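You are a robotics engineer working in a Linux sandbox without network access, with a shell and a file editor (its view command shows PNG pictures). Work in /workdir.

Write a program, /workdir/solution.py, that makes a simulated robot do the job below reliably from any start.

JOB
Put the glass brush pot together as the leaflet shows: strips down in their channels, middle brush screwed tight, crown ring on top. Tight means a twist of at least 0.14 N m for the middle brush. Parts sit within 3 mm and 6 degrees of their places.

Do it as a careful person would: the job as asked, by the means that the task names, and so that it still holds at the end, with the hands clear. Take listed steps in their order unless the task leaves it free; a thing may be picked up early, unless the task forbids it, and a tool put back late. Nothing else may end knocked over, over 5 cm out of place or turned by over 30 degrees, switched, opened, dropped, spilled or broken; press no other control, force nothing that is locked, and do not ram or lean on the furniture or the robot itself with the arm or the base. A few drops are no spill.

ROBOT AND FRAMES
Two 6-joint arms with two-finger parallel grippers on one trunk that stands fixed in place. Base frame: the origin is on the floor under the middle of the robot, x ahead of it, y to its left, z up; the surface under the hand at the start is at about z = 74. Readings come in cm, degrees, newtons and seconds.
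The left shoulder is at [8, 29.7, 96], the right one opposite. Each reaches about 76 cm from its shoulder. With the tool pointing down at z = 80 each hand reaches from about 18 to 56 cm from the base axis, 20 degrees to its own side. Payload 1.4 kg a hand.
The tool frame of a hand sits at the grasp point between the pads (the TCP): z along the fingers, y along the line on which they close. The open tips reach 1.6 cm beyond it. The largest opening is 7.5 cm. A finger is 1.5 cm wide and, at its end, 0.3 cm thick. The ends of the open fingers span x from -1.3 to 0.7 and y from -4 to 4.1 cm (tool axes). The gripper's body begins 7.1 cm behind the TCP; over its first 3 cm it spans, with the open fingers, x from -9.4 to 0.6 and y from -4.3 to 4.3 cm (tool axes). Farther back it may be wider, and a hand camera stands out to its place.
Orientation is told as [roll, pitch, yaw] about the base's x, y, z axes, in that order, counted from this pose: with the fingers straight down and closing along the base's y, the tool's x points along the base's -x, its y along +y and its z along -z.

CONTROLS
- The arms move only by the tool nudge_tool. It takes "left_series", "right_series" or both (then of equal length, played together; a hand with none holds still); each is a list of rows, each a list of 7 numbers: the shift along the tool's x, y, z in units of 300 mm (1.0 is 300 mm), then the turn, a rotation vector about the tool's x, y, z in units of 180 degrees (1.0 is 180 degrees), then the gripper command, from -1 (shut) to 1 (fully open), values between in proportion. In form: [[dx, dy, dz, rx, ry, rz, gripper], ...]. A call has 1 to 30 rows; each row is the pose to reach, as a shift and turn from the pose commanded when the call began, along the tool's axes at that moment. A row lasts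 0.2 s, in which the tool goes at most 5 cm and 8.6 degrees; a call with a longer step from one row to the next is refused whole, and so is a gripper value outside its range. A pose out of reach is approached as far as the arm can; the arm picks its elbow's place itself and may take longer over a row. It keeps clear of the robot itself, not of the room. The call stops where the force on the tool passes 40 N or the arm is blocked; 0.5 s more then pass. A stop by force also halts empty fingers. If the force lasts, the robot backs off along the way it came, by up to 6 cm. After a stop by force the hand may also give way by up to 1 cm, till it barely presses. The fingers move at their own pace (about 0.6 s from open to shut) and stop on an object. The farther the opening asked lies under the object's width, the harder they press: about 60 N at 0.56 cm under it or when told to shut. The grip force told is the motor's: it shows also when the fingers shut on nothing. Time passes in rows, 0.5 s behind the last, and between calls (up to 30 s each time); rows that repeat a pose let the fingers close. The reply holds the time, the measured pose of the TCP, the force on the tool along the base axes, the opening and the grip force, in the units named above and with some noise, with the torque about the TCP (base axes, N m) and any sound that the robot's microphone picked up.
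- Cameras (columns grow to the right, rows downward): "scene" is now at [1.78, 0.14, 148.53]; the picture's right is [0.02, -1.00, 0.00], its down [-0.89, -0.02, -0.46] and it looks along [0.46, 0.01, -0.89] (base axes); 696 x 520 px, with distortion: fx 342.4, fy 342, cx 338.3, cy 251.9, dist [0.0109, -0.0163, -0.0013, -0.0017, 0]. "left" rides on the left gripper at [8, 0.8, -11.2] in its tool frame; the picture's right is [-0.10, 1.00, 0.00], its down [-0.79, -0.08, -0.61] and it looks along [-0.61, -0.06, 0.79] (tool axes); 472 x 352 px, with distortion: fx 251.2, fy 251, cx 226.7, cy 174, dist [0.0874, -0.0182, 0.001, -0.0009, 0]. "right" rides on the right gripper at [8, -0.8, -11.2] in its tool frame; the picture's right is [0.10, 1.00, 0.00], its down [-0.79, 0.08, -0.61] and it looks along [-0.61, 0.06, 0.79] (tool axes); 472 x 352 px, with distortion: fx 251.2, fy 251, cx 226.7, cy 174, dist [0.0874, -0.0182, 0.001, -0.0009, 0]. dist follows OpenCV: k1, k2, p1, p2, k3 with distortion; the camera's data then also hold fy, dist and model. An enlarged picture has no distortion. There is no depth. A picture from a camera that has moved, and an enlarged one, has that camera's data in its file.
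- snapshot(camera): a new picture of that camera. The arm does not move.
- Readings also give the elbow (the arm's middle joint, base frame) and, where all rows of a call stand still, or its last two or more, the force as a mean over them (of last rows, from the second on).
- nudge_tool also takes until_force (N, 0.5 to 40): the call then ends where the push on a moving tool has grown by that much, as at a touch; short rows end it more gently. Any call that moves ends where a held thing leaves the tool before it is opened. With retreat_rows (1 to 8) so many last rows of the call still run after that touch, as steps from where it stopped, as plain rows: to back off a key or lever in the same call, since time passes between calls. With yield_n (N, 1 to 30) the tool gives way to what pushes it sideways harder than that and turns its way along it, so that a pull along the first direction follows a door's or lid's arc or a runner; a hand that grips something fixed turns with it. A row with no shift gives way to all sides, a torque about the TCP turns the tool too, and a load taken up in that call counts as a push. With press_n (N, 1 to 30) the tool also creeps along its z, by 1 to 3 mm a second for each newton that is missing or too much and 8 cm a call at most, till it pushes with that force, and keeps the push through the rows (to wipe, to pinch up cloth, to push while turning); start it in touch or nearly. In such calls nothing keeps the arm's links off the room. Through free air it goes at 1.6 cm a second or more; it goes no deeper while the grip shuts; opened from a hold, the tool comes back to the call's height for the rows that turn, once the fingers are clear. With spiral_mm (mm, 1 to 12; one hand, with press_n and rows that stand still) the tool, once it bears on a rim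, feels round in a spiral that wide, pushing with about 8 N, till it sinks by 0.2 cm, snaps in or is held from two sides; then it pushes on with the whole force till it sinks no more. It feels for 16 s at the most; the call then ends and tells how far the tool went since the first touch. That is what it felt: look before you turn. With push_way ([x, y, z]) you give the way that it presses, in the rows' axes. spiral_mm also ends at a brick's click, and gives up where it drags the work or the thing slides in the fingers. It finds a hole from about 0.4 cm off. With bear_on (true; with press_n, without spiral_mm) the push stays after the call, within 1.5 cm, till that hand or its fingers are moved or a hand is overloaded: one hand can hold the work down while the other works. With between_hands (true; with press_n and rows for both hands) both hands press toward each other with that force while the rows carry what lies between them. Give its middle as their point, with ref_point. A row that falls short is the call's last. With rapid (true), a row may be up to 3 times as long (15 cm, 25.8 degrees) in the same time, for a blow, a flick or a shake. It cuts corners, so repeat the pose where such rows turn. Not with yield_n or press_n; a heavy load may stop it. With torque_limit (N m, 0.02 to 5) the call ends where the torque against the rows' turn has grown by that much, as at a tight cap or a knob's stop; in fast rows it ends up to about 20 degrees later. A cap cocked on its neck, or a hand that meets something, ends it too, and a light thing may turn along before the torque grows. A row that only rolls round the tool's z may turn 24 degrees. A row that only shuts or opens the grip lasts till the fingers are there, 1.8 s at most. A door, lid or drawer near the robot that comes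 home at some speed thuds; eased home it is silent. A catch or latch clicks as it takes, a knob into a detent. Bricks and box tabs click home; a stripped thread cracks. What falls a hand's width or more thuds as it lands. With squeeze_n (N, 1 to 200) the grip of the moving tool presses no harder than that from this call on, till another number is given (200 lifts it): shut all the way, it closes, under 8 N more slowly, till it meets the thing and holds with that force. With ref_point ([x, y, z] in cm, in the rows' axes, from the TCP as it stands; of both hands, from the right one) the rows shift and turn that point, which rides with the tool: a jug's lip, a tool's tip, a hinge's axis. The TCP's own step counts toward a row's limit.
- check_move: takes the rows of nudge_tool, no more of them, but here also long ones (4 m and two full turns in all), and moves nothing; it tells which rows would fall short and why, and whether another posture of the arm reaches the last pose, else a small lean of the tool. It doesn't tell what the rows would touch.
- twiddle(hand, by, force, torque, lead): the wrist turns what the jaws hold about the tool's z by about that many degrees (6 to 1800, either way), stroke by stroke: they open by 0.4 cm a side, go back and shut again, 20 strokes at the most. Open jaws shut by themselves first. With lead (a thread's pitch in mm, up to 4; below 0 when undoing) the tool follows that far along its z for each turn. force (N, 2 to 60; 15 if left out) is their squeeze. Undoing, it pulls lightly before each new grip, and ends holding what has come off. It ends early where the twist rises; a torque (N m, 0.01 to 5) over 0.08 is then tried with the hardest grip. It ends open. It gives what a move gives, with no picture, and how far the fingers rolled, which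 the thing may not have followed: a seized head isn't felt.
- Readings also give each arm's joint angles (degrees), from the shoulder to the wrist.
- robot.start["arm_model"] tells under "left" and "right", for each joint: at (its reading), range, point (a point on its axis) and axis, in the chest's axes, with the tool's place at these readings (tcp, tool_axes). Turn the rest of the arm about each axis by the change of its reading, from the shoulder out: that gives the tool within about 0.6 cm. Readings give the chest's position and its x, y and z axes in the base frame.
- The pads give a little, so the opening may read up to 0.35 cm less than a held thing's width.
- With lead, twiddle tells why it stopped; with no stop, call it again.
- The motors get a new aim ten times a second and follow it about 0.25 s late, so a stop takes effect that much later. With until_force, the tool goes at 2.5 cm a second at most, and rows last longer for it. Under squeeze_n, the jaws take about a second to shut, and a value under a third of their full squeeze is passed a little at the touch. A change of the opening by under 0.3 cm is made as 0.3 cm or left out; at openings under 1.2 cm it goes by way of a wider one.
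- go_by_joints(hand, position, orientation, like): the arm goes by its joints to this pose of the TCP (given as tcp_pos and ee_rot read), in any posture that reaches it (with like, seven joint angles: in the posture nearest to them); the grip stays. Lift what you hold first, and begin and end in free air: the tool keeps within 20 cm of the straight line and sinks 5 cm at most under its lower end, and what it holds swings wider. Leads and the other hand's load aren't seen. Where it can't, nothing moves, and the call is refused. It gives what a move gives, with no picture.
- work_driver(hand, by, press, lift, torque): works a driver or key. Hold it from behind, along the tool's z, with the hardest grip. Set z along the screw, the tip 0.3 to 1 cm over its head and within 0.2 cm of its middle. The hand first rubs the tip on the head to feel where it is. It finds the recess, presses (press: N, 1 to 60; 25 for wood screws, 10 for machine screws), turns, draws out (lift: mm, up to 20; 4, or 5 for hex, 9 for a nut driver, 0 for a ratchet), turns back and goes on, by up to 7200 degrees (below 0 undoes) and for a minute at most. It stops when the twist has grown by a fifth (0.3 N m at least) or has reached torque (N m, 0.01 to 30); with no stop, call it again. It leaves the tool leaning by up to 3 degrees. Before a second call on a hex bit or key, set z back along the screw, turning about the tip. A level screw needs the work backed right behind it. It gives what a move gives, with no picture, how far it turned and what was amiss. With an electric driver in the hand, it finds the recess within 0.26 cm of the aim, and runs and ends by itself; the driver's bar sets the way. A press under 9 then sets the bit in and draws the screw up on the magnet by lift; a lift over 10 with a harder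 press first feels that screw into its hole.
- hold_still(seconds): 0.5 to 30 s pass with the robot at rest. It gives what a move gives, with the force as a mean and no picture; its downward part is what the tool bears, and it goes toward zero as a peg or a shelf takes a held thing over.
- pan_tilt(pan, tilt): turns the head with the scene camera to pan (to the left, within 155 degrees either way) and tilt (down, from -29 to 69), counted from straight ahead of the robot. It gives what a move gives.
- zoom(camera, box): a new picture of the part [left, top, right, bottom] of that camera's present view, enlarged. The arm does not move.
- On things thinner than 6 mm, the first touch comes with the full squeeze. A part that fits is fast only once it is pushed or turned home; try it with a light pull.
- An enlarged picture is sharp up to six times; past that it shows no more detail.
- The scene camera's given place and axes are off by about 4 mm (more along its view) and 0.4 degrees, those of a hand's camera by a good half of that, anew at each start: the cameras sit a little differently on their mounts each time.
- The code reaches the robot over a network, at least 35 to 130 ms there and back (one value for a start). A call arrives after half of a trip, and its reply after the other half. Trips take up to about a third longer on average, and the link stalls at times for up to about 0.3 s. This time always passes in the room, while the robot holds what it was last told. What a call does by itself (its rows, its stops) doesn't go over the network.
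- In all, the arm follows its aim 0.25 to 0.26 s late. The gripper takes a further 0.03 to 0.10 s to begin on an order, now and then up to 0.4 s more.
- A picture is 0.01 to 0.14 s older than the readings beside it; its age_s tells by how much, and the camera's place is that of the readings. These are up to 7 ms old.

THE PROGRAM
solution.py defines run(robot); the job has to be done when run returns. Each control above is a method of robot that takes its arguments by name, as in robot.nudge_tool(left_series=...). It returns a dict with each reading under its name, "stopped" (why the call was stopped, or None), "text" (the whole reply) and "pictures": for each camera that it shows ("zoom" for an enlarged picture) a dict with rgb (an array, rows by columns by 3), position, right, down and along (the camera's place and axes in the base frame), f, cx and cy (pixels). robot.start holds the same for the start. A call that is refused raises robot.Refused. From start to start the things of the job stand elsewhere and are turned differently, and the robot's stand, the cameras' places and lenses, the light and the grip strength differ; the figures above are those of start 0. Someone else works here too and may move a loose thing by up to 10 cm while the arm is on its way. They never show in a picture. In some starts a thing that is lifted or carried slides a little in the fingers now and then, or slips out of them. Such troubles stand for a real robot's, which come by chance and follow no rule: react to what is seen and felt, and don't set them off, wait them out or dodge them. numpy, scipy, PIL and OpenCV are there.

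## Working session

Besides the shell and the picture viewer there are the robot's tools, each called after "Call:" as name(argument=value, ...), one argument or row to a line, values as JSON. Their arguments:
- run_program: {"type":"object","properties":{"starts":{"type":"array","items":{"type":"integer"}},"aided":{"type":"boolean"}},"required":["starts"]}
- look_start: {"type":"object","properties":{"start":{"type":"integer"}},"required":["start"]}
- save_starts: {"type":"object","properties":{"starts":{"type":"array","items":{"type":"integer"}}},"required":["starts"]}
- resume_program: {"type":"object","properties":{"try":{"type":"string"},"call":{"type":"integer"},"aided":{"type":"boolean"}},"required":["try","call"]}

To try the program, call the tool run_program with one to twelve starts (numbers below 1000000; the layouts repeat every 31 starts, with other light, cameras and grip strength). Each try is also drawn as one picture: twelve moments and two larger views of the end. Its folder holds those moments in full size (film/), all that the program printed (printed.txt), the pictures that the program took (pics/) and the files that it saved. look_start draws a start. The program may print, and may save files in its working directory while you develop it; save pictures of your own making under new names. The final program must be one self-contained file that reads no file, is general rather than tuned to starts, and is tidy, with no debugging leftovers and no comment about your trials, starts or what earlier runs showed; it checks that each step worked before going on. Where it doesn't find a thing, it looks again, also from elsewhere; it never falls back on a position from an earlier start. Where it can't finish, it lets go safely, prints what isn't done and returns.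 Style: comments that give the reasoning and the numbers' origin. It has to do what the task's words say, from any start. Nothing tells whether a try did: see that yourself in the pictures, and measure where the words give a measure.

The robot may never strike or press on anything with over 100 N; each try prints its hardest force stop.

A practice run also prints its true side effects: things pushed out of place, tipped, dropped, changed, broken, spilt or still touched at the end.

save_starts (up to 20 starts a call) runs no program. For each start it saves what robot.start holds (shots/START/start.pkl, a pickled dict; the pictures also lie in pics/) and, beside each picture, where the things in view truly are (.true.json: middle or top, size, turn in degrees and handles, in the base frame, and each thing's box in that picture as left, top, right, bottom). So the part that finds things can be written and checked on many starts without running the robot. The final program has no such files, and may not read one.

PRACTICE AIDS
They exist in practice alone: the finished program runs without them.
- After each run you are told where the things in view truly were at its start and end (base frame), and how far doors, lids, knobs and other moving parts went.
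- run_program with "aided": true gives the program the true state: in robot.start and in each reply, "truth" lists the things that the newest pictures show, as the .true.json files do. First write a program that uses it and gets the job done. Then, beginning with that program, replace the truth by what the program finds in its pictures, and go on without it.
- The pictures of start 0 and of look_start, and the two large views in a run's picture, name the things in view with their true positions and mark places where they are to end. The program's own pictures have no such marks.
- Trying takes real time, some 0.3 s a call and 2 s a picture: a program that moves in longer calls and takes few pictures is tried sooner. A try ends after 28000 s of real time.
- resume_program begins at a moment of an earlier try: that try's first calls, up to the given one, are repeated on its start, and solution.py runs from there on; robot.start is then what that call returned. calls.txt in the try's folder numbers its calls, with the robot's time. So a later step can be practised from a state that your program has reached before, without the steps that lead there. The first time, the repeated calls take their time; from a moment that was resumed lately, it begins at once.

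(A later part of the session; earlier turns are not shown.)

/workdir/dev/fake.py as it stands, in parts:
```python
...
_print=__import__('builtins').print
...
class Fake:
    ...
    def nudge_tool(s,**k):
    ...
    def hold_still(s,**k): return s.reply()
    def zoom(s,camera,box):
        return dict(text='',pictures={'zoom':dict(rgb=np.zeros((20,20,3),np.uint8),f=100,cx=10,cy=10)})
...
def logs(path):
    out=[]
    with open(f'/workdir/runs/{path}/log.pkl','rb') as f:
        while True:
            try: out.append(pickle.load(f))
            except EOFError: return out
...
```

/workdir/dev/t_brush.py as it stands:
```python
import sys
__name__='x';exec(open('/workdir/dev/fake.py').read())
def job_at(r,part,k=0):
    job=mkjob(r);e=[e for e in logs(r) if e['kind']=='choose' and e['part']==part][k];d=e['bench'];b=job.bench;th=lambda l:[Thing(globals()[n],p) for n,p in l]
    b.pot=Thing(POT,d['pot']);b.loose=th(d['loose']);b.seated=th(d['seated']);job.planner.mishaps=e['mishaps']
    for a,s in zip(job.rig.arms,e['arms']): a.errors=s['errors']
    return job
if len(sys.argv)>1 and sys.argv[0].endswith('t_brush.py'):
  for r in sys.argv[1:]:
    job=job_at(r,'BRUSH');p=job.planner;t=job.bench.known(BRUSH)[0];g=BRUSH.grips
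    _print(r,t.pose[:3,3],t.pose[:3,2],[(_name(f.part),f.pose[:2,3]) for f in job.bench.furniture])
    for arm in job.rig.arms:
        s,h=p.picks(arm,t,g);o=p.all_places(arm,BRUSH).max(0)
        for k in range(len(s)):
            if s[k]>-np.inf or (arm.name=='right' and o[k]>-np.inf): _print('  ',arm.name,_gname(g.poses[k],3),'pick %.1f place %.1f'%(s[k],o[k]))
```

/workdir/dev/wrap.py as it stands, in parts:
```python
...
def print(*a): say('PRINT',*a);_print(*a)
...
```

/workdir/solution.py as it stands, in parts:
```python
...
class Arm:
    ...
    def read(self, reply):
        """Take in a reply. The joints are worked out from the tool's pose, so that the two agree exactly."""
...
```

```bash
cd /workdir && ls runs/026_start25 runs/026_start25/film; ls runs/026_start25/pics | wc -l; ls runs/026_start25/pics | tail -30; tail -75 runs/026_start25/calls.txt | cut -c1-260 | head -50; cat dev/t_tight.py
```

```text
runs/026_start25:
calls.txt
film
film.png
pics
printed.txt
solution.py

runs/026_start25/film:
00_0s.png
01_29s.png
02_56s.png
03_100s.png
04_158s.png
05_199s.png
06_283s.png
07_350s.png
08_483s.png
09_673s.png
10_748s.png
11_854s.png
350
561_zoom.json
561_zoom.png
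562_zoom.json
562_zoom.png
563_zoom.json
563_zoom.png
565_zoom.json
565_zoom.png
572_zoom.json
572_zoom.png
575_zoom.json
575_zoom.png
576_zoom.json
576_zoom.png
577_zoom.json
577_zoom.png
582_zoom.json
582_zoom.png
583_zoom.json
583_zoom.png
584_zoom.json
584_zoom.png
588_zoom.json
588_zoom.png
589_zoom.json
589_zoom.png
595_zoom.json
595_zoom.png
596_zoom.json
596_zoom.png
471 722.2 s nudge_tool
472 724.2 s nudge_tool
473 729.4 s nudge_tool
474 730.3 s nudge_tool
475 733.5 s nudge_tool
476 734.9 s nudge_tool
477 735.6 s nudge_tool
478 736.4 s nudge_tool
479 738.4 s nudge_tool
480 743.6 s nudge_tool
481 745.0 s nudge_tool
482 748.1 s nudge_tool
483 749.5 s nudge_tool
484 750.3 s nudge_tool
485 752.3 s nudge_tool
486 757.5 s nudge_tool
487 758.5 s nudge_tool
488 761.6 s nudge_tool
489 763.0 s nudge_tool
490 765.0 s nudge_tool
491 771.0 s nudge_tool
492 772.4 s nudge_tool
493 775.5 s nudge_tool
494 776.9 s nudge_tool
495 777.7 s nudge_tool
496 779.7 s nudge_tool
497 785.7 s nudge_tool
498 787.0 s nudge_tool
499 790.2 s nudge_tool
500 791.6 s nudge_tool
501 792.4 s nudge_tool
502 794.4 s nudge_tool
503 796.4 s nudge_tool
504 797.4 s nudge_tool
505 799.1 s nudge_tool
506 800.7 s nudge_tool
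507 803.5 s nudge_tool
508 803.6 s zoom
509 803.8 s zoom
510 805.4 s nudge_tool
511 805.4 s zoom
512 805.6 s zoom
513 806.4 s zoom
514 813.6 s nudge_tool
515 813.7 s zoom
516 815.7 s nudge_tool
517 817.3 s nudge_tool
518 818.8 s nudge_tool
519 820.5 s nudge_tool
520 825.2 s nudge_tool
import sys
ARGS=sys.argv[1:];sys.argv=['x'];exec(open('/workdir/dev/t_brush.py').read())
r='024_start113'
ch=[e for e in logs(r) if e['kind']=='choose' and e['part']=='STRIP']
rng=np.random.default_rng(1)
t0=_time.process_time()
pinches=[]
rolls=[r for r in np.arange(0,360,7.5) if r%90]
for z in (11.6,11.9,12.6,12.9): pinches+=rolled_pinches([STRIP.HEAD],z,rolls,0.0)
G=Grips(STRIP,pinches,np.arange(45,136,15));_print(len(G.poses),_time.process_time()-t0)
pinches=[]
for z in (2.5,3,4,4.5,5,5.5,6,6.5,7,7.5,8,9,9.5): pinches+=rolled_pinches([STRIP.BLADE,STRIP.BRISTLES],z,rolls,0.0)
H=Grips(STRIP,pinches,np.arange(60,121,15));_print(len(H.poses),_time.process_time()-t0)
def clear(job,arm,thing,G):
    p=job.planner;blocks=job.bench.blocks(without=thing)
    tools=thing.pose@G.poses;way=tools[:,None]@shift(z=-np.array([0,1.5,3.5,STANDOFF]))
    e=p.ease(arm,np.concatenate([way,shift(z=LIFT)@tools[:,None]],1));live=np.flatnonzero(e>-np.inf)
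    tray=job.bench.furniture[1].blocks[8:]+job.bench.furniture[1].blocks[5:8]
    pre=room(tray,placed_balls(tools[live],hand_balls(G.widths[live]+0.8)[:,:64]));n=len(live);live=live[np.argsort(-pre)[:100]]
    g=np.minimum(*[p.gaps(arm,way[live],G.widths[live,None]+s,blocks).min(1,initial=9) for s in(0.2,0.8)])
    o=np.argsort(-g)[:3]
    return n,[(round(float(g[k]),2),_gname(G.poses[live[k]],G.widths[live[k]]),'roll %.0f'%np.degrees(np.arctan2(G.poses[live[k]][1,1],G.poses[live[k]][0,1])),round(float(e[live[k]]),1)) for k in o]
for k in (-5,-4,-3,-2,-1):
    job=job_at(r,'STRIP',k);thing=job.bench.known(STRIP)[0]
    _print(placed(thing.pose,[STRIP.middle]),'gap to tray fittings',[round(float(room([b],placed_balls(thing.pose,STRIP.balls),0)),2) for b in job.bench.furniture[1].blocks[5:]])
    for n,g in(('head',G),('shank',H)): _print('  ',n,clear(job,job.rig.left,thing,g))
```

View /workdir/runs/026_start25/film.png

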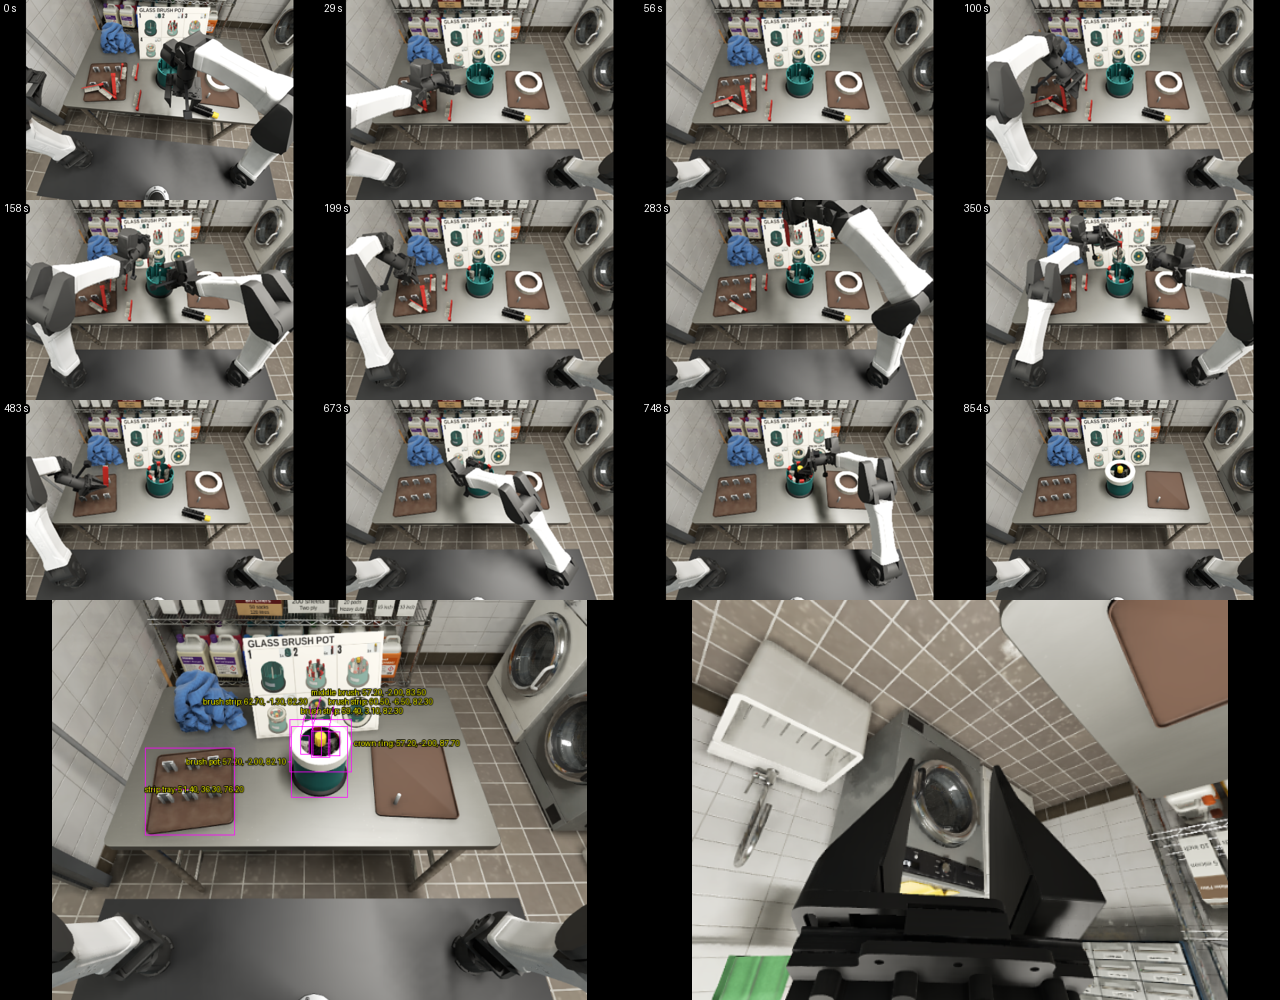

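```bash
cd /workdir && cat > /tmp/t4.py <<'EOF'
import sys,glob,json,cv2,numpy as np
# for each try: the head's last close-up of the pot before the ring, and the last one of all
tiles=[]
for s in sys.argv[1:]:
    d=glob.glob(f'/workdir/runs/*_start{s}')[-1]
    d=sorted(glob.glob(f'/workdir/runs/*_start{s}'))[-1]
    calls=[l.split() for l in open(d+'/calls.txt') if l[0].isdigit()]
    pics=sorted(glob.glob(d+'/pics/*_zoom.json'),key=lambda f:int(f.split('/')[-1].split('_')[0]))
    nums=[int(f.split('/')[-1].split('_')[0]) for f in pics]
    gap=int(np.argmax(np.diff(nums)))   # the long run of calls without a picture is the tightening
    tiles.append([cv2.resize(cv2.imread(f[:-4]+'png'),(400,300)) for f in (pics[gap+2],pics[-1])])
    for t in tiles[-1]: cv2.putText(t,s,(5,25),0,0.8,(0,255,255),2)
flat=[t for p in tiles for t in p]
while len(flat)%4: flat.append(np.zeros_like(flat[0]))
cv2.imwrite('/workdir/view/a.png',np.vstack([np.hstack(flat[i:i+4]) for i in range(0,len(flat),4)]))
EOF
python /tmp/t4.py 21 22 23 24 25 26 27 28 29 30
```

```text
(no output)
```

View /workdir/view/a.png

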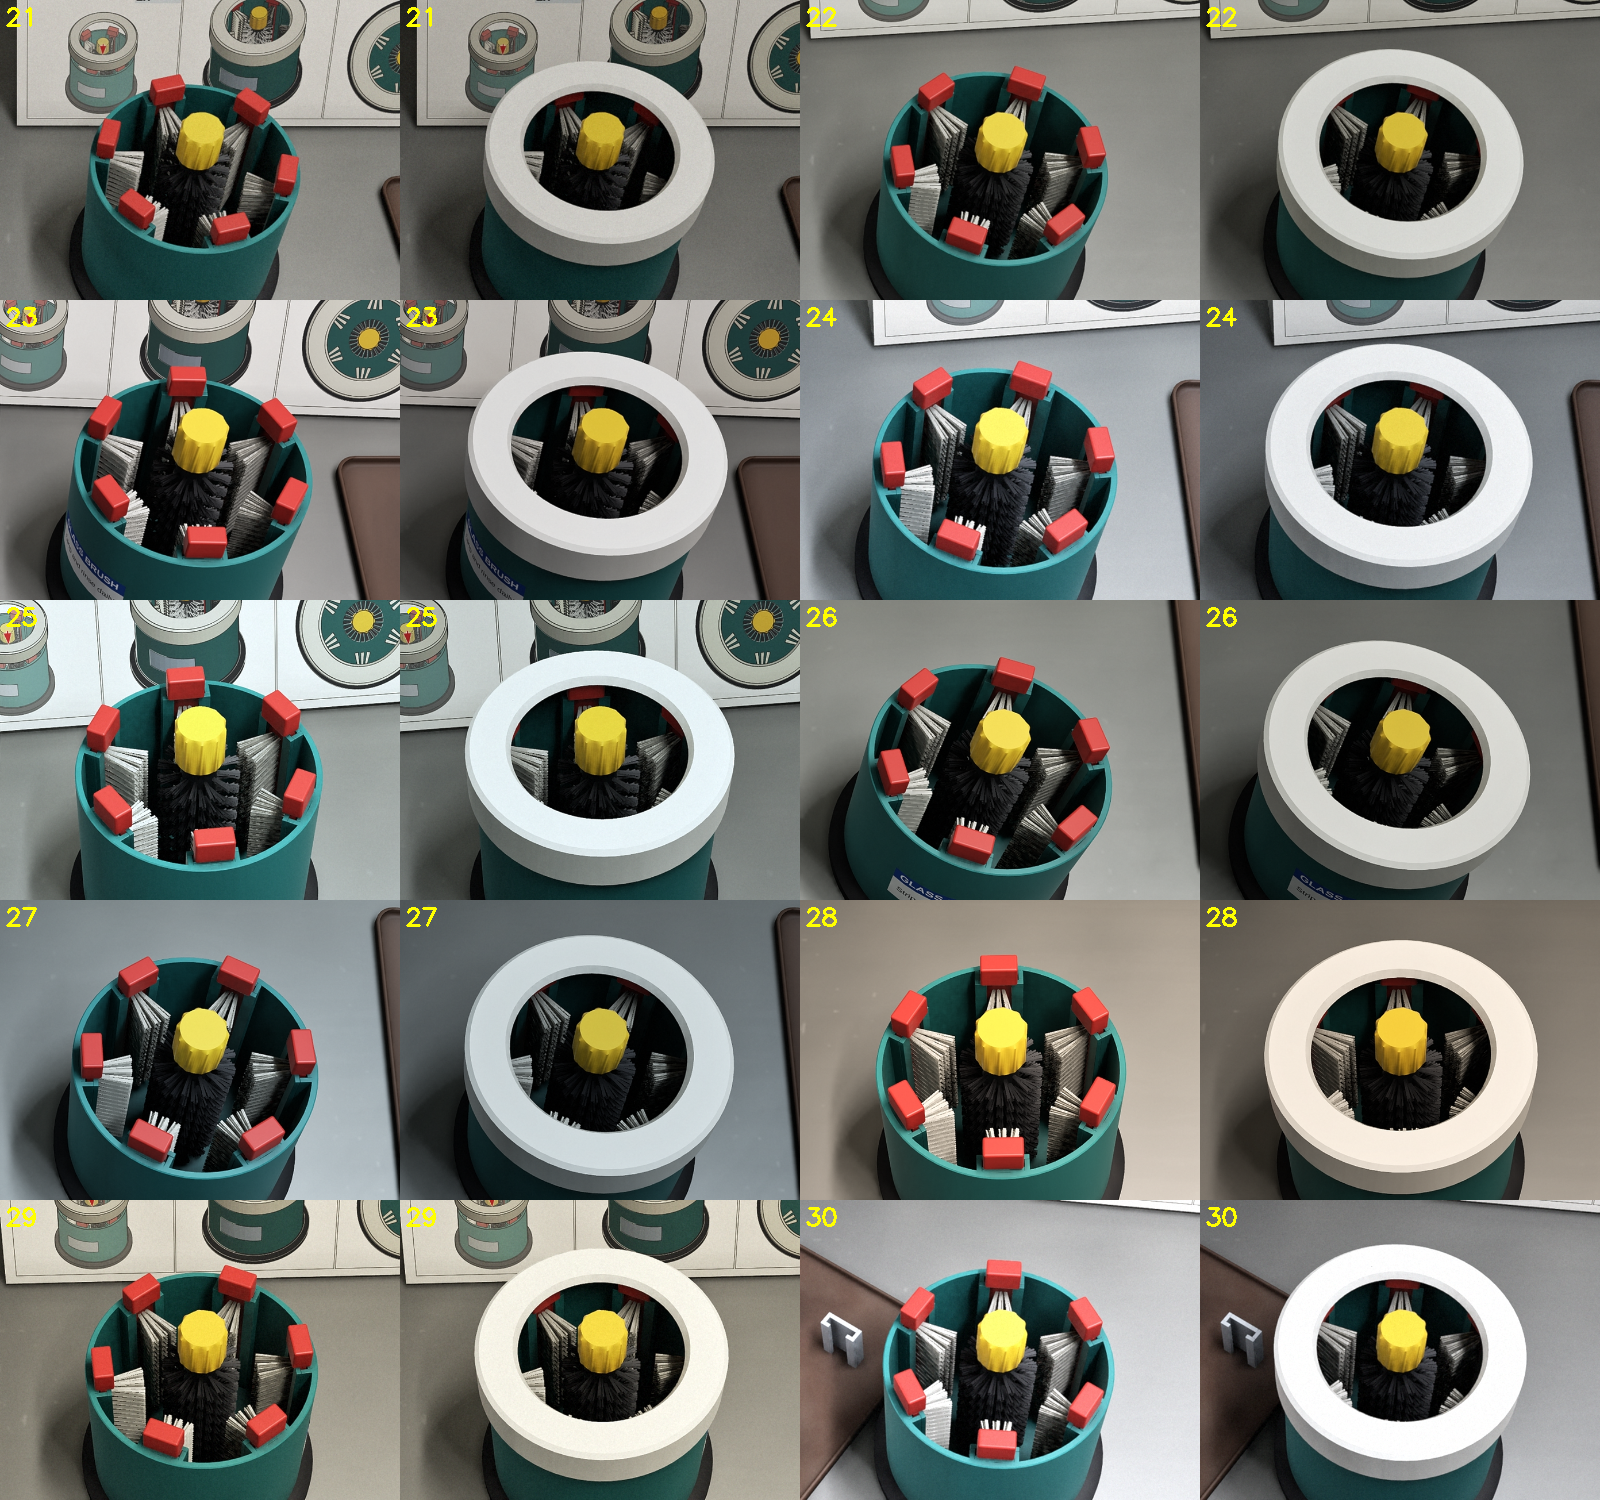

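```bash
cd /workdir && cp solution.py final_026.py && ls dev runs | head -150 | tr '\n' ' '; cat > /tmp/t5.py <<'EOF'
import sys
sys.argv=['x']
exec(open('/workdir/dev/t_brush.py').read())
for r in ('025_start82','025_start175','024_start96','024_start100'):
    _print(r)
    for e in logs(r):
        if e['kind']=='send' and 'torque_limit' in e['options']:
            _print('  ',e['n'],e['arm'],'rows',len(e['path']),'F',e['force'],'T',e['torque'],'gap',e['gap'],e['stopped'] and e['stopped'][:150])
EOF
./py /tmp/t5.py; grep -h "torque" runs/025_start82/trace.txt | cut -c1-400
```

```text
dev: base0.py cal.pkl cal2.pkl callpic.py calstudy.py calstudy2.py dead1.pkl dead2.pkl e1.py e2.py e20.py e21.py e22.py e23.py e24.py e25.py e26.py e27.py e3.py e4.py e5.py e6.py e7.py e8.py e9.py ed.py edges.pkl fake.py fit0.py furn_truth.pkl lib.py plot.py recal.py t_brush.py t_carry.py t_dead.py t_down.py t_entry.py t_far.py t_find.py t_fric.py t_furn.py t_hand.py t_hold.py t_laid.py t_lay.py t_loc.py t_loc2.py t_mc.py t_meet.py t_misses.py t_moves.py t_pick.py t_pick2.py t_pick3.py t_plan.py t_potmap.py t_potmap2.py t_r.py t_rel80.py t_ring.py t_ring2.py t_ring3.py t_ring4.py t_ring5.py t_ring6.py t_route.py t_seats.py t_shape.py t_slid.py t_slip.py t_strips.py t_sweep.py t_sweep2.py t_swung.py t_swung2.py t_table.py t_thin.py t_tiers.py t_tight.py t_torque.py t_trayerr.py t_trays.py tools.py v_far.py v_rec.py v_tables.py v_tray.py v_wide.py variants.py wrap.py  runs: 002_start1 004_start0 005_start0 006_start0 007_start0 007_start3 008_start0 009_start0 009_start1 009_start10 009_start2 009_start3 009_start4 009_start5 009_start6 009_start7 009_start8 009_start9 010_start11 010_start12 010_start13 010_start14 010_start15 010_start16 010_start17 010_start18 010_start19 010_start20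 011_start0 012_start13 012_start14 012_start17 012_start2 012_start3 012_start4 013_start0 013_start13 013_start14 013_start3 014_start12 014_start14 014_start2 014_start3 015_start12 015_start16 015_start2 015_start3 016_start0 016_start1 016_start14 016_start5 016_start6 016_start7 017_start0 017_start1 017_start12 025_start82
   462 right rows 23 F [4.2 4.7 0.5] T [-0.07 -0.12 -0.02] gap 3.15 None
   467 right rows 23 F [-2.  -2.4  0.8] T [-0.22  0.16  0.09] gap 3.04 None
   473 right rows 23 F [-7.8 -6.4 -1. ] T [ 0.02 -0.27  0.1 ] gap 3.12 None
   479 right rows 23 F [-2.8 -2.1 -0.3] T [-0.27  0.13  0.1 ] gap 3.15 None
   484 right rows 23 F [-8.7 -5.6 -0.4] T [ 0.18 -0.38  0.04] gap 3.08 None
   489 right rows 23 F [3.4 0.9 1.2] T [-0.08 -0.08  0.02] gap 3.08 None
   495 right rows 23 F [-2.6 -1.8 -0.1] T [0.01 0.07 0.05] gap 3.15 None
   501 right rows 23 F [-3.  -3.2  0.3] T [ 0.05 -0.07  0.04] gap 3.12 None
   506 right rows 23 F [-7.4 -6.9 -0.9] T [ 0.21 -0.06  0.29] gap 3.08 None
   513 right rows 23 F [-1.9 -0.2  0.3] T [ 0.17  0.02 -0.13] gap 3.15 stopped in row 4 (right hand): the torque grew by the amount asked; the commanded pose is now the measured one
025_start175
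   483 right rows 23 F [-7.8 -7.1 -0.2] T [-0.02 -0.17  0.11] gap 3.16 None
   488 right rows 23 F [-2.1 -1.7  0.2] T [-0.05 -0.02  0.03] gap 3.08 None
   495 right rows 23 F [-0.6 -0.7  0. ] T [0.05 0.12 0.09] gap 3.08 None
   500 right rows 23 F [-3.2 -2.1 -1. ] T [-0.24  0.03  0.02] gap 3.14 None
   506 right rows 23 F [-0.6 -0.9  0.4] T [-0.17 -0.05 -0.02] gap 3.11 None
   511 right rows 23 F [-2.8 -1.8  0.1] T [-0.12 -0.04  0.02] gap 3.05 None
   517 right rows 23 F [4.  2.7 2.7] T [0.13 0.26 0.1 ] gap 3.14 None
   522 right rows 23 F [-2.5 -2.2  0.1] T [-0.22 -0.04  0.05] gap 3.14 None
   528 right rows 23 F [-2.8 -1.7  0.6] T [ 0.07 -0.03  0.29] gap 3.02 None
   533 right rows 23 F [-0.3  0.   0.3] T [ 0.01  0.06 -0.09] gap 3.08 stopped in row 7 (right hand): the torque grew by the amount asked; the commanded pose is now the measured one
024_start96
   496 left rows 23 F [-5.4  1.9  0.9] T [-0.07 -0.11  0.02] gap 3.12 None
   502 left rows 23 F [-9.   4.2 -0.3] T [-0.11  0.19 -0.05] gap 3.04 None
   509 left rows 23 F [-8.1  3.3  0.1] T [-0.03 -0.18  0.06] gap 3.15 None
   514 left rows 23 F [-4.5  1.6  0.5] T [-0.14  0.15  0.07] gap 3.12 None
   520 left rows 23 F [-5.8  2.   0.9] T [-0.09  0.12  0.04] gap 3.04 None
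   526 left rows 23 F [-3.1  1.   0.3] T [-0.09  0.11  0.04] gap 3.12 None
   533 left rows 23 F [-9.5  2.6  0.3] T [-0.13  0.07  0.07] gap 3.17 None
   538 left rows 23 F [-5.7  1.9  0.8] T [-0.01  0.    0.06] gap 3.04 None
   544 left rows 23 F [-5.7  0.8  0.1] T [-0.03 -0.07  0.28] gap 3.1 None
   549 left rows 23 F [-1.   1.5  0.3] T [ 0.05 -0.19 -0.11] gap 3.17 stopped in row 3 (left hand): the torque grew by the amount asked; the commanded pose is now the measured one
024_start100
[513 t880 r1979 c309]    ! nudge_tool stopped in row 4 (right hand): the torque grew by the amount asked; the commanded pose is now the measured one Traceback (most recent call last):
  File "/tmp/t5.py", line 6, in <module>
    for e in logs(r):
             ~~~~^^^
  File "<string>", line 68, in logs
FileNotFoundError: [Errno 2] No such file or directory: '/workdir/runs/024_start100/log.pkl'
```

```bash
cd /workdir && cat dev/t_torque.py; ls runs | tr '\n' ' ' | tail -c 1500; echo; cat dev/lib.py | head -70; cat src/b_arm.py
```

```text
import sys,glob,os
_argv=sys.argv;sys.argv=['x']
exec(open('/workdir/dev/t_brush.py').read())
for d in sorted(glob.glob('/workdir/runs/'+_argv[1]+'_start*')):
    r=os.path.basename(d)
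    if not os.path.exists(d+'/log.pkl'): continue
    S=[e for e in logs(r) if e['kind']=='send'];out=[]
    for i,e in enumerate(S):
        if 'torque_limit' in e['options']:
            out.append('%.2f>%.2f%s'%(S[i-1]['torque'][2],e['torque'][2],'!' if e['stopped'] else ''))
    _print(r,len(out),*out[-5:])
15 010_start16 010_start17 010_start18 010_start19 010_start20 011_start0 012_start13 012_start14 012_start17 012_start2 012_start3 012_start4 013_start0 013_start13 013_start14 013_start3 014_start12 014_start14 014_start2 014_start3 015_start12 015_start16 015_start2 015_start3 016_start0 016_start1 016_start14 016_start5 016_start6 016_start7 017_start0 017_start1 017_start12 017_start16 017_start18 017_start2 017_start5 017_start6 018_start1 018_start10 018_start11 018_start12 018_start13 018_start18 018_start2 018_start3 018_start4 018_start5 018_start8 018_start9 019_start15 019_start17 019_start18 019_start19 019_start20 019_start31 019_start33 019_start37 019_start38 019_start45 019_start47 019_start8 020_start19 020_start50 021_start32 021_start34 021_start35 021_start36 021_start39 021_start40 021_start42 021_start43 021_start44 021_start48 021_start49 021_start51 022_start62 022_start63 022_start64 022_start68 022_start69 022_start72 022_start75 022_start76 022_start77 022_start78 022_start80 022_start81 023_start100 023_start106 023_start107 023_start109 023_start111 023_start65 023_start66 023_start67 023_start71 023_start74 023_start94 023_start95 024_start103 024_start104 024_start112 024_start113 024_start137 024_start46 024_start70 024_start79 024_start93 024_start96 024_start98 024_start99 025_start144 025_start175 025_start206 025_start82 026_start21 026_start22 026_start23 026_start24 026_start25 026_start26 026_start27 026_start28 026_start29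 026_start30 
import glob
for f in sorted(glob.glob('/workdir/src/[a-z]_*.py')): exec(compile(open(f).read(),f,'exec'))
from dev.tools import survey, show, load, pics
import pickle,time,sys
np.set_printoptions(precision=2,suppress=True,linewidth=160)
def draw(pic,items,scale=2,im=None):
    if im is None: im=cv2.resize(np.clip(pic.rgb,0,255).astype(np.uint8),None,fx=scale,fy=scale,interpolation=cv2.INTER_CUBIC)
    for model,pose in items:
        for c,p,o in model.outline(placed(inverse(pose),[pic.eye])[0]):
            for u in (pic.project(placed(pose,p))+.5)*scale-.5: cv2.circle(im,tuple(np.round(np.clip(u,-1e4,1e4)*16).astype(int)),14,(255,255,0) if model is not BRUSH else (0,255,0),-1,cv2.LINE_AA,4)
        if model is STRIP:
            p,o=STRIP.tufts.outline(placed(inverse(pose),[pic.eye])[0])
            for u in (pic.project(placed(pose,p))+.5)*scale-.5: cv2.circle(im,tuple(np.round(np.clip(u,-1e4,1e4)*16).astype(int)),12,(0,255,255),-1,cv2.LINE_AA,4)
        for b in getattr(model,'fittings',[]):
            for u in (pic.project(placed(pose,b.corners()))+.5)*scale-.5: cv2.circle(im,tuple(np.round(u*16).astype(int)),24,(0,255,0),-1,cv2.LINE_AA,4)
    return im
def log(path):
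    out=[]
    with open(f'/workdir/runs/{path}/log.pkl','rb') as f:
        while True:
            try: out.append(pickle.load(f))
            except EOFError: return out
def unpack(d):
    d=dict(d);d['rgb']=cv2.imdecode(d['rgb'],-1);p=Picture(d,d['pose'],d['balance'],d['blockers']);p.joints,p.play=d['joints'],d['play'];return p
def unbench(d):
    b=Bench();th=lambda l:[Thing(globals()[n],p) for n,p in l]
    b.pot=Thing(POT,d['pot']);b.furniture=th(d['furniture']);b.cloth=[Block(*c) for c in d['cloth']];b.loose=th(d['loose']);b.seated=th(d['seated']);return b

# ---------------------------------------------------------------- the arms

# Link lengths and joint ranges are those of robot.start["arm_model"], with both arms' angles
# counted the same way round and zero where the upper arm stands upright and the tool points down.
UPPER_ARM, FOREARM, WRIST_DROP = 26.4, (24.5, 0.0, 6.0), 7.4
TOOL_DOWN = np.diag([-1.0, 1.0, -1.0, 1.0])
TCP_FROM_WRIST = np.array([4.4, 0.0, 16.63])
JOINT_LOW = np.array([-100.0, -88.0, -88.0, -178.0, -88.0, -118.0])
JOINT_HIGH = np.array([100.0, 118.0, 85.0, -2.0, 88.0, 118.0])
REACH_PER_DEGREE = np.array([1.0, 0.9, 0.7, 0.5, 0.45, 0.25])  # cm that each joint moves the hand at most
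OPEN = 7.5       # largest opening
EMPTY = 0.12     # a gap under this holds nothing: the thinnest thing, a blade's tip, is 0.18 thick
PLAY = 0.13      # the first joint truly lags its reading by about this much, either way
FINGERTIP = 1.6  # how far the tips reach beyond the TCP

# The hand as balls, in tool axes, measured on side views of it. A finger is a triangular plate
# with its straight edge at x = 0.65, 0.3 thick at the tip and 2.4 at its root; y counts from its pad.
FINGER = np.vstack([
    beads((0.4, 0.2, 1.35), (-0.3, 0.2, 1.35), 0.25, 3),
    beads((0.4, 0.25, 0.85), (-0.8, 0.25, 0.85), 0.28, 4),
    beads((0.35, 0.3, 0.2), (-1.4, 0.3, 0.2), 0.33, 4),
    beads((0.3, 0.35, -0.55), (-2.1, 0.35, -0.55), 0.4, 4),
    beads((0.2, 0.45, -1.4), (-2.8, 0.45, -1.4), 0.5, 4),
    beads((0.0, 0.7, -2.6), (-3.7, 0.7, -2.6), 0.75, 4),
    beads((-0.3, 1.0, -4.1), (-5.2, 1.0, -4.1), 1.05, 4),
    beads((-0.5, 1.25, -6.3), (-8.5, 1.25, -6.3), 1.4, 5)])
PALM = np.vstack([beads((-0.7, y, -8.3), (-8.3, y, -8.3), 1.55, 4) for y in (-3.0, 0.0, 3.0)] + [
    beads((-4.4, 0, -12.0), (-4.4, 0, -16.0), 3.2, 2),
    beads((-0.5, 0, -12.2), (6.0, 0, -12.2), 1.0, 5),  # the camera's stalk
    [(8.5, 0, -12.2, 2.4), (-8.5, 0, -10.2, 1.8)]])
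# Upper arm, forearm and wrist, each in its own frame.
LINKS = (beads((0, 0, 5), (0, 0, UPPER_ARM), 4.8, 4),
         beads((5, 0, 6), (22, 0, 6), 4.2, 4),
         np.array([(0, 0, 0, 4.6), (4.5, 0, -2.5, 4.0), (5.5, 0, -7.4, 4.4)]))


def hand_balls(opening):
    finger = FINGER + np.multiply.outer(opening, [[0, 0.5, 0, 0]])
    return np.concatenate([finger, finger * [1, -1, 1, 1], np.broadcast_to(PALM, np.shape(opening) + PALM.shape)], -2)


def own_gap(balls):
    """Gap between an arm's hand and its upper arm and elbow, whose balls are a centimetre too big there."""
    return ball_gap(balls[..., :6, :], balls[..., 11:, :]) + 1


def link_poses(joints):
    """Upper arm, forearm, wrist and tool in the frame of the arm's foot."""
    q = np.moveaxis(joints, -1, 0)
    upper = spin(Z, q[0]) @ shift(x=2.0) @ spin(Y, q[1])
    fore = upper @ shift(z=UPPER_ARM) @ spin(Y, q[2])
    wrist = fore @ shift(*FOREARM) @ spin(Y, q[3])
    tool = wrist @ shift(z=-WRIST_DROP) @ spin(X, q[4]) @ spin(Z, q[5]) @ TOOL_DOWN @ shift(*TCP_FROM_WRIST)
    return upper, fore, wrist, tool


def joints_for(tool):
    """Inverse of link_poses, elbow up (the only posture that the ranges allow); NaN out of reach."""
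    x, y, z = np.moveaxis(tool[..., :3, 3] - tool[..., :3, :3] @ TCP_FROM_WRIST, -1, 0)
    swing = np.arctan2(y, x)
    rest = spin(Z, -np.degrees(swing)) @ tool @ TOOL_DOWN
    # The hand's pitch is told from -240 to 120 degrees, which is where the joints can take it.
    pitch = (np.arctan2(rest[..., 0, 2], rest[..., 2, 2]) + 4.2) % (2 * np.pi) - 4.2
    lean = np.arcsin(np.clip(-rest[..., 1, 2], -1, 1))
    roll = np.arctan2(rest[..., 1, 0], rest[..., 1, 1])
    out = np.hypot(x, y) - 2.0 + WRIST_DROP * np.sin(pitch)
    up = z + WRIST_DROP * np.cos(pitch)
    forearm = length(FOREARM)
    cosine = (out ** 2 + up ** 2 - UPPER_ARM ** 2 - forearm ** 2) / (2 * UPPER_ARM * forearm)
    bend = np.arccos(np.where(abs(cosine) < 1, cosine, np.nan))
    shoulder = np.arctan2(out, up) - np.arctan2(forearm * np.sin(bend), UPPER_ARM + forearm * cosine)
    elbow = bend - np.arctan2(FOREARM[0], FOREARM[2])
    return np.degrees(np.stack([swing, shoulder, elbow, pitch - shoulder - elbow, lean, roll], -1))


def joint_room(joints):
    """Degrees left to the nearest end of a range; the stretched elbow (-76) counts as one."""
    left = np.minimum(joints - JOINT_LOW, JOINT_HIGH - joints).min(-1)
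    return np.nan_to_num(np.minimum(left, (joints[..., 2] + 76) / 3), nan=-90.0)


class Arm:
    """One arm: what it reads, what it was told, and where it truly is."""

    # What calibration solves for, with the sizes that the robot's description lets one expect:
    # joint zeros, the camera's mount, the arm's foot, sag of the three lifting joints per cm of
    # lever, and the play in the first joint (the only one that gravity doesn't hold to one side).
    ERRORS = np.r_[0.8, 0.8, 1.0, 3.0, 3.0, 3.5, [0.25] * 3, [0.005] * 3, [0.45] * 3, 0.014, 0.014, 0.006,
                   0.01, 0.01, 0.03, 0.08]

    def __init__(self, name, start):
        self.name = name
        self.side = 1 if name == "left" else -1
        self.foot = shift(6.0, 30.0 * self.side, 96.0)
        self.errors = np.zeros(len(self.ERRORS))
        self.sightings = []
        self.joints = None
        self.play = 0.0                 # -1 .. 1: the side of its play that the first joint lies on
        self.read(start)
        self.aim = self.joints.copy()   # the commanded joints; no reading tells them
        self.opening = OPEN             # commanded
        self.part = self.grasp = None   # the part held, and its pose in the tool's frame
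        self.engaged = False            # the fingers are round something, or on their way to it
        self.mount = inverse(self.as_read(self.joints)) @ camera_pose(start["pictures"][name])

    @property
    def parked(self):
        """Swung outward and drawn in, the arm hides nothing of the table from the head.

        With a part, which might slip, it stays well over the table and leaves only the pot in view.
        """
        swing, *rest = (-4, 16, 0, -38, 0, 0) if self.part else (50, -15, 10, -20, 0, 0)
        return np.array([swing * self.side, *rest], float)

    def read(self, reply):
        """Take in a reply. The joints are worked out from the tool's pose, so that the two agree exactly."""
        turn = Rotation.from_euler("xyz", reply[self.name + "_ee_rot"], degrees=True).as_matrix()
        joints = joints_for(inverse(self.foot) @ frame(turn, reply[self.name + "_tcp_pos"]) @ TOOL_DOWN)
        if self.joints is not None:
            self.play = np.clip(self.play + (joints[0] - self.joints[0]) / PLAY, -1, 1)
        self.joints = joints
        self.gap = reply[self.name + "_finger_gap"]

    def as_read(self, joints):
        """The tool's pose as the robot would tell it, and takes its commands."""
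        return self.foot @ link_poses(joints)[3]

    def true_joints(self, joints, errors, play):
        """The joint angles once their zeros, sag and play are allowed for."""
        true = joints + errors[:6]
        # The levers of gravity; the hand's weight acts about 15 cm beyond the wrist.
        pitch = np.radians(np.cumsum(true[..., 1:4], -1))
        hand = -15 * np.sin(pitch[..., 2])
        fore = hand / 2 + FOREARM[0] * np.cos(pitch[..., 1])
        whole = fore + UPPER_ARM * np.sin(pitch[..., 0])
        true[..., 1:4] += errors[18:21] * np.stack([whole, fore, hand], -1)
        true[..., 0] -= (PLAY + errors[21]) * play
        return true

    def links(self, joints, play=0.0, errors=None):
        """The true poses of upper arm, forearm, wrist and tool."""
        errors = self.errors if errors is None else errors
        foot = self.foot @ from_twist(errors[12:18])
        return [foot @ link for link in link_poses(self.true_joints(joints, errors, play))]

    @property
    def tool(self):
        return self.links(self.joints, self.play)[3]

    def camera(self, joints, play=0.0, errors=None):
        errors = self.errors if errors is None else errors
        return self.links(joints, play, errors)[3] @ self.mount @ from_twist(errors[6:12])

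    def solve(self, tool, play=0.0):
        """The joint readings at which the tool truly has this pose."""
        true = joints_for(inverse(self.foot @ from_twist(self.errors[12:18])) @ tool)
        guess = true - self.errors[:6]
        return guess + true - self.true_joints(guess, self.errors, play)

    def balls(self, joints, opening=None, load=None):
        """The arm as balls; load is more balls in the tool's frame."""
        hand = hand_balls(self.gap if opening is None else opening)
        bodies = LINKS + (hand if load is None else np.vstack([hand, load]),)
        return np.concatenate([placed_balls(*pair) for pair in zip(self.links(joints), bodies)], -2)

    @property
    def load(self):
        return None if self.part is None else placed_balls(self.grasp, self.part.balls)

    def calibrate(self, picture, pot, seen, covariance):
        """Take in one more sighting of the pot by the hand's camera, and solve for the errors anew."""
        # The floor is what this model of the arm leaves unexplained.
        weight = np.linalg.cholesky(np.linalg.inv(covariance + spread(0.05, 0.1))).T
        self.sightings.append((picture.joints, picture.play, inverse(picture.pose) @ seen, weight, pot))
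        joints, plays, views, weights, pots = map(np.array, zip(*self.sightings))

        def misfit(scaled):
            miss = to_twist(inverse(pots) @ self.camera(joints, plays, scaled * self.ERRORS) @ views)
            miss = (weights @ miss[..., None])[..., 0]
            # Softened beyond three deviations, so that one false fit can't bend the whole.
            return np.r_[(miss / (1 + (length(miss)[:, None] / 6) ** 2) ** 0.25).ravel(), scaled]

        self.errors = least_squares(misfit, self.errors / self.ERRORS).x * self.ERRORS
```

```bash
cd /workdir && ./py dev/t_torque.py 02[345]; for s in 21 24 25 28; do echo == $s; python - <<EOF
L=[l.split() for l in open('/workdir/runs/026_start$s/calls.txt') if l[0].isdigit()]
z=[i for i,l in enumerate(L) if l[3]=='zoom']
import numpy as np
g=int(np.argmax(np.diff(z)));a,b=z[g],z[g+1]
print(L[a][0],L[b][0],' '.join('%s:%.1f'%(L[i][0],float(L[i][1])-float(L[i-1][1])) for i in range(b-22,b)))
EOF
done
```

```text
023_start100 10 -0.10>0.12 0.05>0.14 0.02>0.04 -0.03>0.21 -0.08>-0.14!
023_start106 10 0.00>0.06 -0.01>0.03 -0.02>0.11 0.00>0.25 0.06>-0.15!
023_start107 10 -0.02>0.04 0.00>0.03 0.05>0.05 -0.03>0.28 -0.05>-0.20!
023_start109 10 0.04>0.10 -0.03>0.00 -0.06>0.08 -0.07>0.27 -0.16>-0.01!
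023_start111 10 0.02>0.03 0.03>0.04 -0.02>0.06 0.00>0.18 -0.10>-0.21!
023_start65 10 0.03>0.05 0.04>0.09 0.00>0.04 0.02>0.16 -0.12>-0.12!
023_start66 10 0.00>0.04 -0.03>0.05 -0.06>0.11 0.03>0.26 0.00>-0.11!
023_start67 10 -0.01>0.01 0.00>0.07 -0.09>0.07 -0.05>0.25 0.00>-0.01!
023_start71 11 -0.01>0.10 0.00>0.11 0.01>0.26 0.01>-0.06! 0.01>-0.16!
023_start74 10 -0.04>0.10 0.04>0.07 0.02>0.05 -0.05>0.20 -0.18>-0.17!
023_start94 10 -0.01>0.10 -0.01>0.10 0.06>0.04 0.02>0.19 -0.10>-0.25!
023_start95 10 -0.01>0.09 0.00>0.05 -0.07>0.03 -0.04>0.26 0.02>0.01!
024_start103 10 -0.02>0.07 0.00>0.10 0.02>0.05 -0.01>0.30 0.00>0.03!
024_start104 10 -0.02>0.07 0.03>0.10 -0.07>0.09 -0.01>0.28 0.10>-0.14!
024_start112 10 0.00>0.05 -0.06>0.09 0.02>0.04 -0.04>0.28 -0.02>-0.13!
024_start113 0
024_start137 10 -0.01>0.07 -0.01>0.05 -0.03>0.11 0.01>0.29 0.06>-0.13!
024_start46 10 0.02>0.08 0.04>0.05 0.01>0.11 -0.01>0.20 0.00>-0.05!
024_start70 10 -0.01>0.09 0.01>0.11 0.00>0.05 0.06>0.18 -0.16>-0.01!
024_start79 10 0.07>0.09 0.07>0.02 0.00>0.08 -0.03>0.23 0.00>-0.12!
024_start93 10 0.00>0.08 0.04>0.02 -0.03>0.04 -0.01>0.22 0.03>-0.16!
024_start96 10 -0.01>0.04 0.07>0.07 0.01>0.06 -0.03>0.28 -0.12>-0.11!
024_start98 10 0.01>0.10 0.02>0.00 0.04>0.03 -0.10>0.26 0.13>-0.09!
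024_start99 10 0.01>0.06 -0.01>0.09 -0.07>0.04 -0.02>0.23 -0.01>-0.10!
025_start144 10 -0.03>0.08 0.01>0.00 -0.03>0.06 0.02>0.33 -0.08>-0.08!
025_start175 10 -0.02>0.02 0.02>0.10 -0.08>0.05 0.02>0.29 -0.07>-0.09!
025_start206 10 0.02>0.04 -0.03>0.02 -0.04>0.09 -0.07>0.21 -0.03>-0.05!
025_start82 10 -0.06>0.02 0.02>0.05 0.03>0.04 -0.02>0.29 -0.10>-0.13!
== 21
498 565 543:5.2 544:1.0 545:3.2 546:1.4 547:0.8 548:0.8 549:2.0 550:6.1 551:1.0 552:3.2 553:1.4 554:2.0 555:3.3 556:1.1 557:1.6 558:1.4 559:2.0 560:1.0 561:1.4 562:1.8 563:1.5 564:3.0
== 24
444 503 481:2.0 482:5.2 483:1.0 484:3.1 485:1.4 486:0.7 487:2.1 488:5.2 489:1.0 490:2.9 491:1.4 492:0.8 493:2.1 494:6.4 495:0.9 496:3.0 497:1.4 498:2.0 499:1.4 500:1.0 501:1.8 502:2.8
== 25
442 508 486:5.2 487:1.0 488:3.1 489:1.4 490:2.0 491:6.0 492:1.4 493:3.1 494:1.4 495:0.8 496:2.0 497:6.0 498:1.3 499:3.2 500:1.4 501:0.8 502:2.0 503:2.0 504:1.0 505:1.7 506:1.6 507:2.8
== 28
446 506 484:2.0 485:5.2 486:1.0 487:2.9 488:1.4 489:2.2 490:5.3 491:1.8 492:3.2 493:1.3 494:0.8 495:2.0 496:6.0 497:0.9 498:3.0 499:1.4 500:2.0 501:1.6 502:1.0 503:1.8 504:1.4 505:3.1
```

```bash
cd /workdir && cat > solution.py <<'EOF'
"""Test only: turn the tightened knob back in small steps, and note torque against the knob's true turn."""
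import numpy as np
from scipy.spatial.transform import Rotation
np.set_printoptions(precision=2, suppress=True)

def run(robot):
    r = robot.hold_still(seconds=1)
    def truth():
        t = robot.zoom(camera="scene", box=[250, 100, 500, 330])["truth"]
        return {x["name"]: x for x in t}
    T = truth()
    axis = np.array(T["brush pot"]["centre"])
    hand = min(("left", "right"), key=lambda h: np.linalg.norm(np.array(r[h + "_tcp_pos"])[:2] - axis[:2]))
    print(hand, r[hand + "_finger_gap"], r[hand + "_wrist_torque"], T["middle brush"]["yaw"], T["brush pot"]["yaw"])
    for k in range(26):
        R = Rotation.from_euler("xyz", r[hand + "_ee_rot"], degrees=True).as_matrix() @ np.diag([-1., 1, -1])
        turn = R.T @ np.array([0, 0, 2.0]) / 180
        p = np.array(r[hand + "_tcp_pos"]); off = np.r_[axis[:2] - p[:2], 0]
        rows = [[0, 0, 0, *turn, -1]] * 3
        r = robot.nudge_tool(**{hand + "_series": rows})
        T = truth()
        b = T.get("middle brush", {})
        print(2 * (k + 1), "Tz %.2f" % r[hand + "_wrist_torque"][2], "F", np.array(r[hand + "_contact_force"]),
              "yaw", b.get("yaw"), "z", b.get("centre", [0, 0, 0])[2], r["stopped"] or "")
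EOF
python -c "import solution"; sed -n 494,503p runs/026_start24/calls.txt
```

```text
494 780.5 s nudge_tool
495 781.4 s nudge_tool
496 784.4 s nudge_tool
497 785.8 s nudge_tool
498 787.8 s nudge_tool
499 789.2 s nudge_tool
500 790.2 s nudge_tool
501 792.0 s nudge_tool
502 794.8 s nudge_tool
503 794.8 s zoom
```

Call:
resume_program(
  try="026_start24",
  call=499,
  aided=true,
)

```text
start 24: the program ran to its end; ended at 823 s after 54 calls; force stops 0; side effects: pot brush is still touched; picture: runs/027_start24/film.png
truly, at the start (base frame, cm): brush pot middle [43.2, -9.9, 82.1], turned 66.0 degrees; brush strip middle [45.7, 16.0, 75.5], turned 173.0 degrees; brush strip middle [45.9, 35.8, 76.4], turned 7.0 degrees; brush strip middle [50.3, 19.5, 77.3], turned 94.0 degrees; brush strip middle [35.9, 20.8, 75.5], turned 180.0 degrees; brush strip middle [57.6, 16.4, 76.1], turned -170.0 degrees; brush strip middle [31.1, 39.6, 75.1], turned 71.0 degrees; crown ring middle [48.9, -39.5, 75.9], turned -92.0 degrees; middle brush middle [26.7, -31.6, 76.5], turned -169.0 degrees; strip tray middle [45.2, 21.1, 76.2], turned -87.0 degrees; ring tray middle [44.9, -37.9, 76.7], turned -92.0 degrees
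truly, at the end (base frame, cm): brush pot middle [43.2, -9.9, 82.1], turned 66.0 degrees; brush strip middle [38.6, -13.2, 82.3], turned 126.0 degrees; brush strip middle [38.1, -7.6, 82.3], turned 66.0 degrees; brush strip middle [43.7, -15.5, 82.3], turned -174.0 degrees; brush strip middle [47.8, -6.7, 82.3], turned -54.0 degrees; brush strip middle [48.4, -12.2, 82.3], turned -114.0 degrees; brush strip middle [42.7, -4.4, 82.3], turned 6.0 degrees; crown ring middle [48.9, -39.5, 75.9], turned -92.0 degrees; middle brush middle [43.2, -10.0, 83.5], turned 169.0 degrees; ring tray middle [44.9, -37.9, 76.7], turned -92.0 degrees; brush pot leaflet middle [74.7, -22.7, 87.3], turned -84.0 degrees; strip tray middle [45.2, 21.1, 76.2], turned -87.0 degrees
right 3.1 [-0.05, 0.11, -0.14] 119.0 66.0
2 Tz -0.25 F [-2.5 -0.1  0.3] yaw 121.0 z 83.5 
4 Tz -0.23 F [-2.5 -0.2  0.8] yaw 123.0 z 83.5 
6 Tz -0.29 F [-6.4 -1.9 -0.4] yaw 125.0 z 83.5 
8 Tz -0.18 F [-1.4 -1.2  0. ] yaw 127.0 z 83.5 
10 Tz -0.14 F [-2.6 -0.7  0.3] yaw 129.0 z 83.5 
12 Tz -0.17 F [-2.9 -0.9 -0.1] yaw 131.0 z 83.5 
14 Tz -0.18 F [-3.1 -1.2 -0.1] yaw 133.0 z 83.5 
16 Tz -0.12 F [-3.6 -0.2  0.4] yaw 135.0 z 83.5 
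18 Tz -0.20 F [-1.9 -1.3 -0.8] yaw 137.0 z 83.5 
20 Tz -0.07 F [-1.1  0.  -0.4] yaw 139.0 z 83.5 
22 Tz -0.13 F [-9.2 -1.4 -0.5] yaw 141.0 z 83.5 
24 Tz -0.12 F [-2.4 -0.1 -0.1] yaw 143.0 z 83.5 
26 Tz -0.06 F [-1.3  0.3 -0.6] yaw 145.0 z 83.5 
28 Tz -0.02 F [-0.8  0.2 -0.1] yaw 147.0 z 83.5 
30 Tz -0.09 F [-0.9  0.2  0.3] yaw 149.0 z 83.5 
32 Tz -0.06 F [-1.4  0.7 -0.7] yaw 151.0 z 83.5 
34 Tz -0.08 F [-1.8  0.   0. ] yaw 153.0 z 83.5 
36 Tz -0.07 F [-1.4 -0.8 -0.1] yaw 155.0 z 83.5 
38 Tz -0.03 F [-1.5 -0.6 -0.1] yaw 157.0 z 83.5 
40 Tz -0.09 F [-2.1  0.   0. ] yaw 159.0 z 83.5 
42 Tz -0.10 F [-3.4 -1.   0.7] yaw 161.0 z 83.5 
44 Tz -0.02 F [-2.3  0.   0.2] yaw 163.0 z 83.5 
46 Tz -0.08 F [0.9 0.7 0.7] yaw 165.0 z 83.5 
48 Tz -0.12 F [ 1.8  2.3 -0.4] yaw 166.0 z 83.5 
50 Tz -0.10 F [2.  0.5 1.5] yaw 168.0 z 83.5 
52 Tz -0.09 F [2.6 1.2 2.2] yaw 169.0 z 83.5
```

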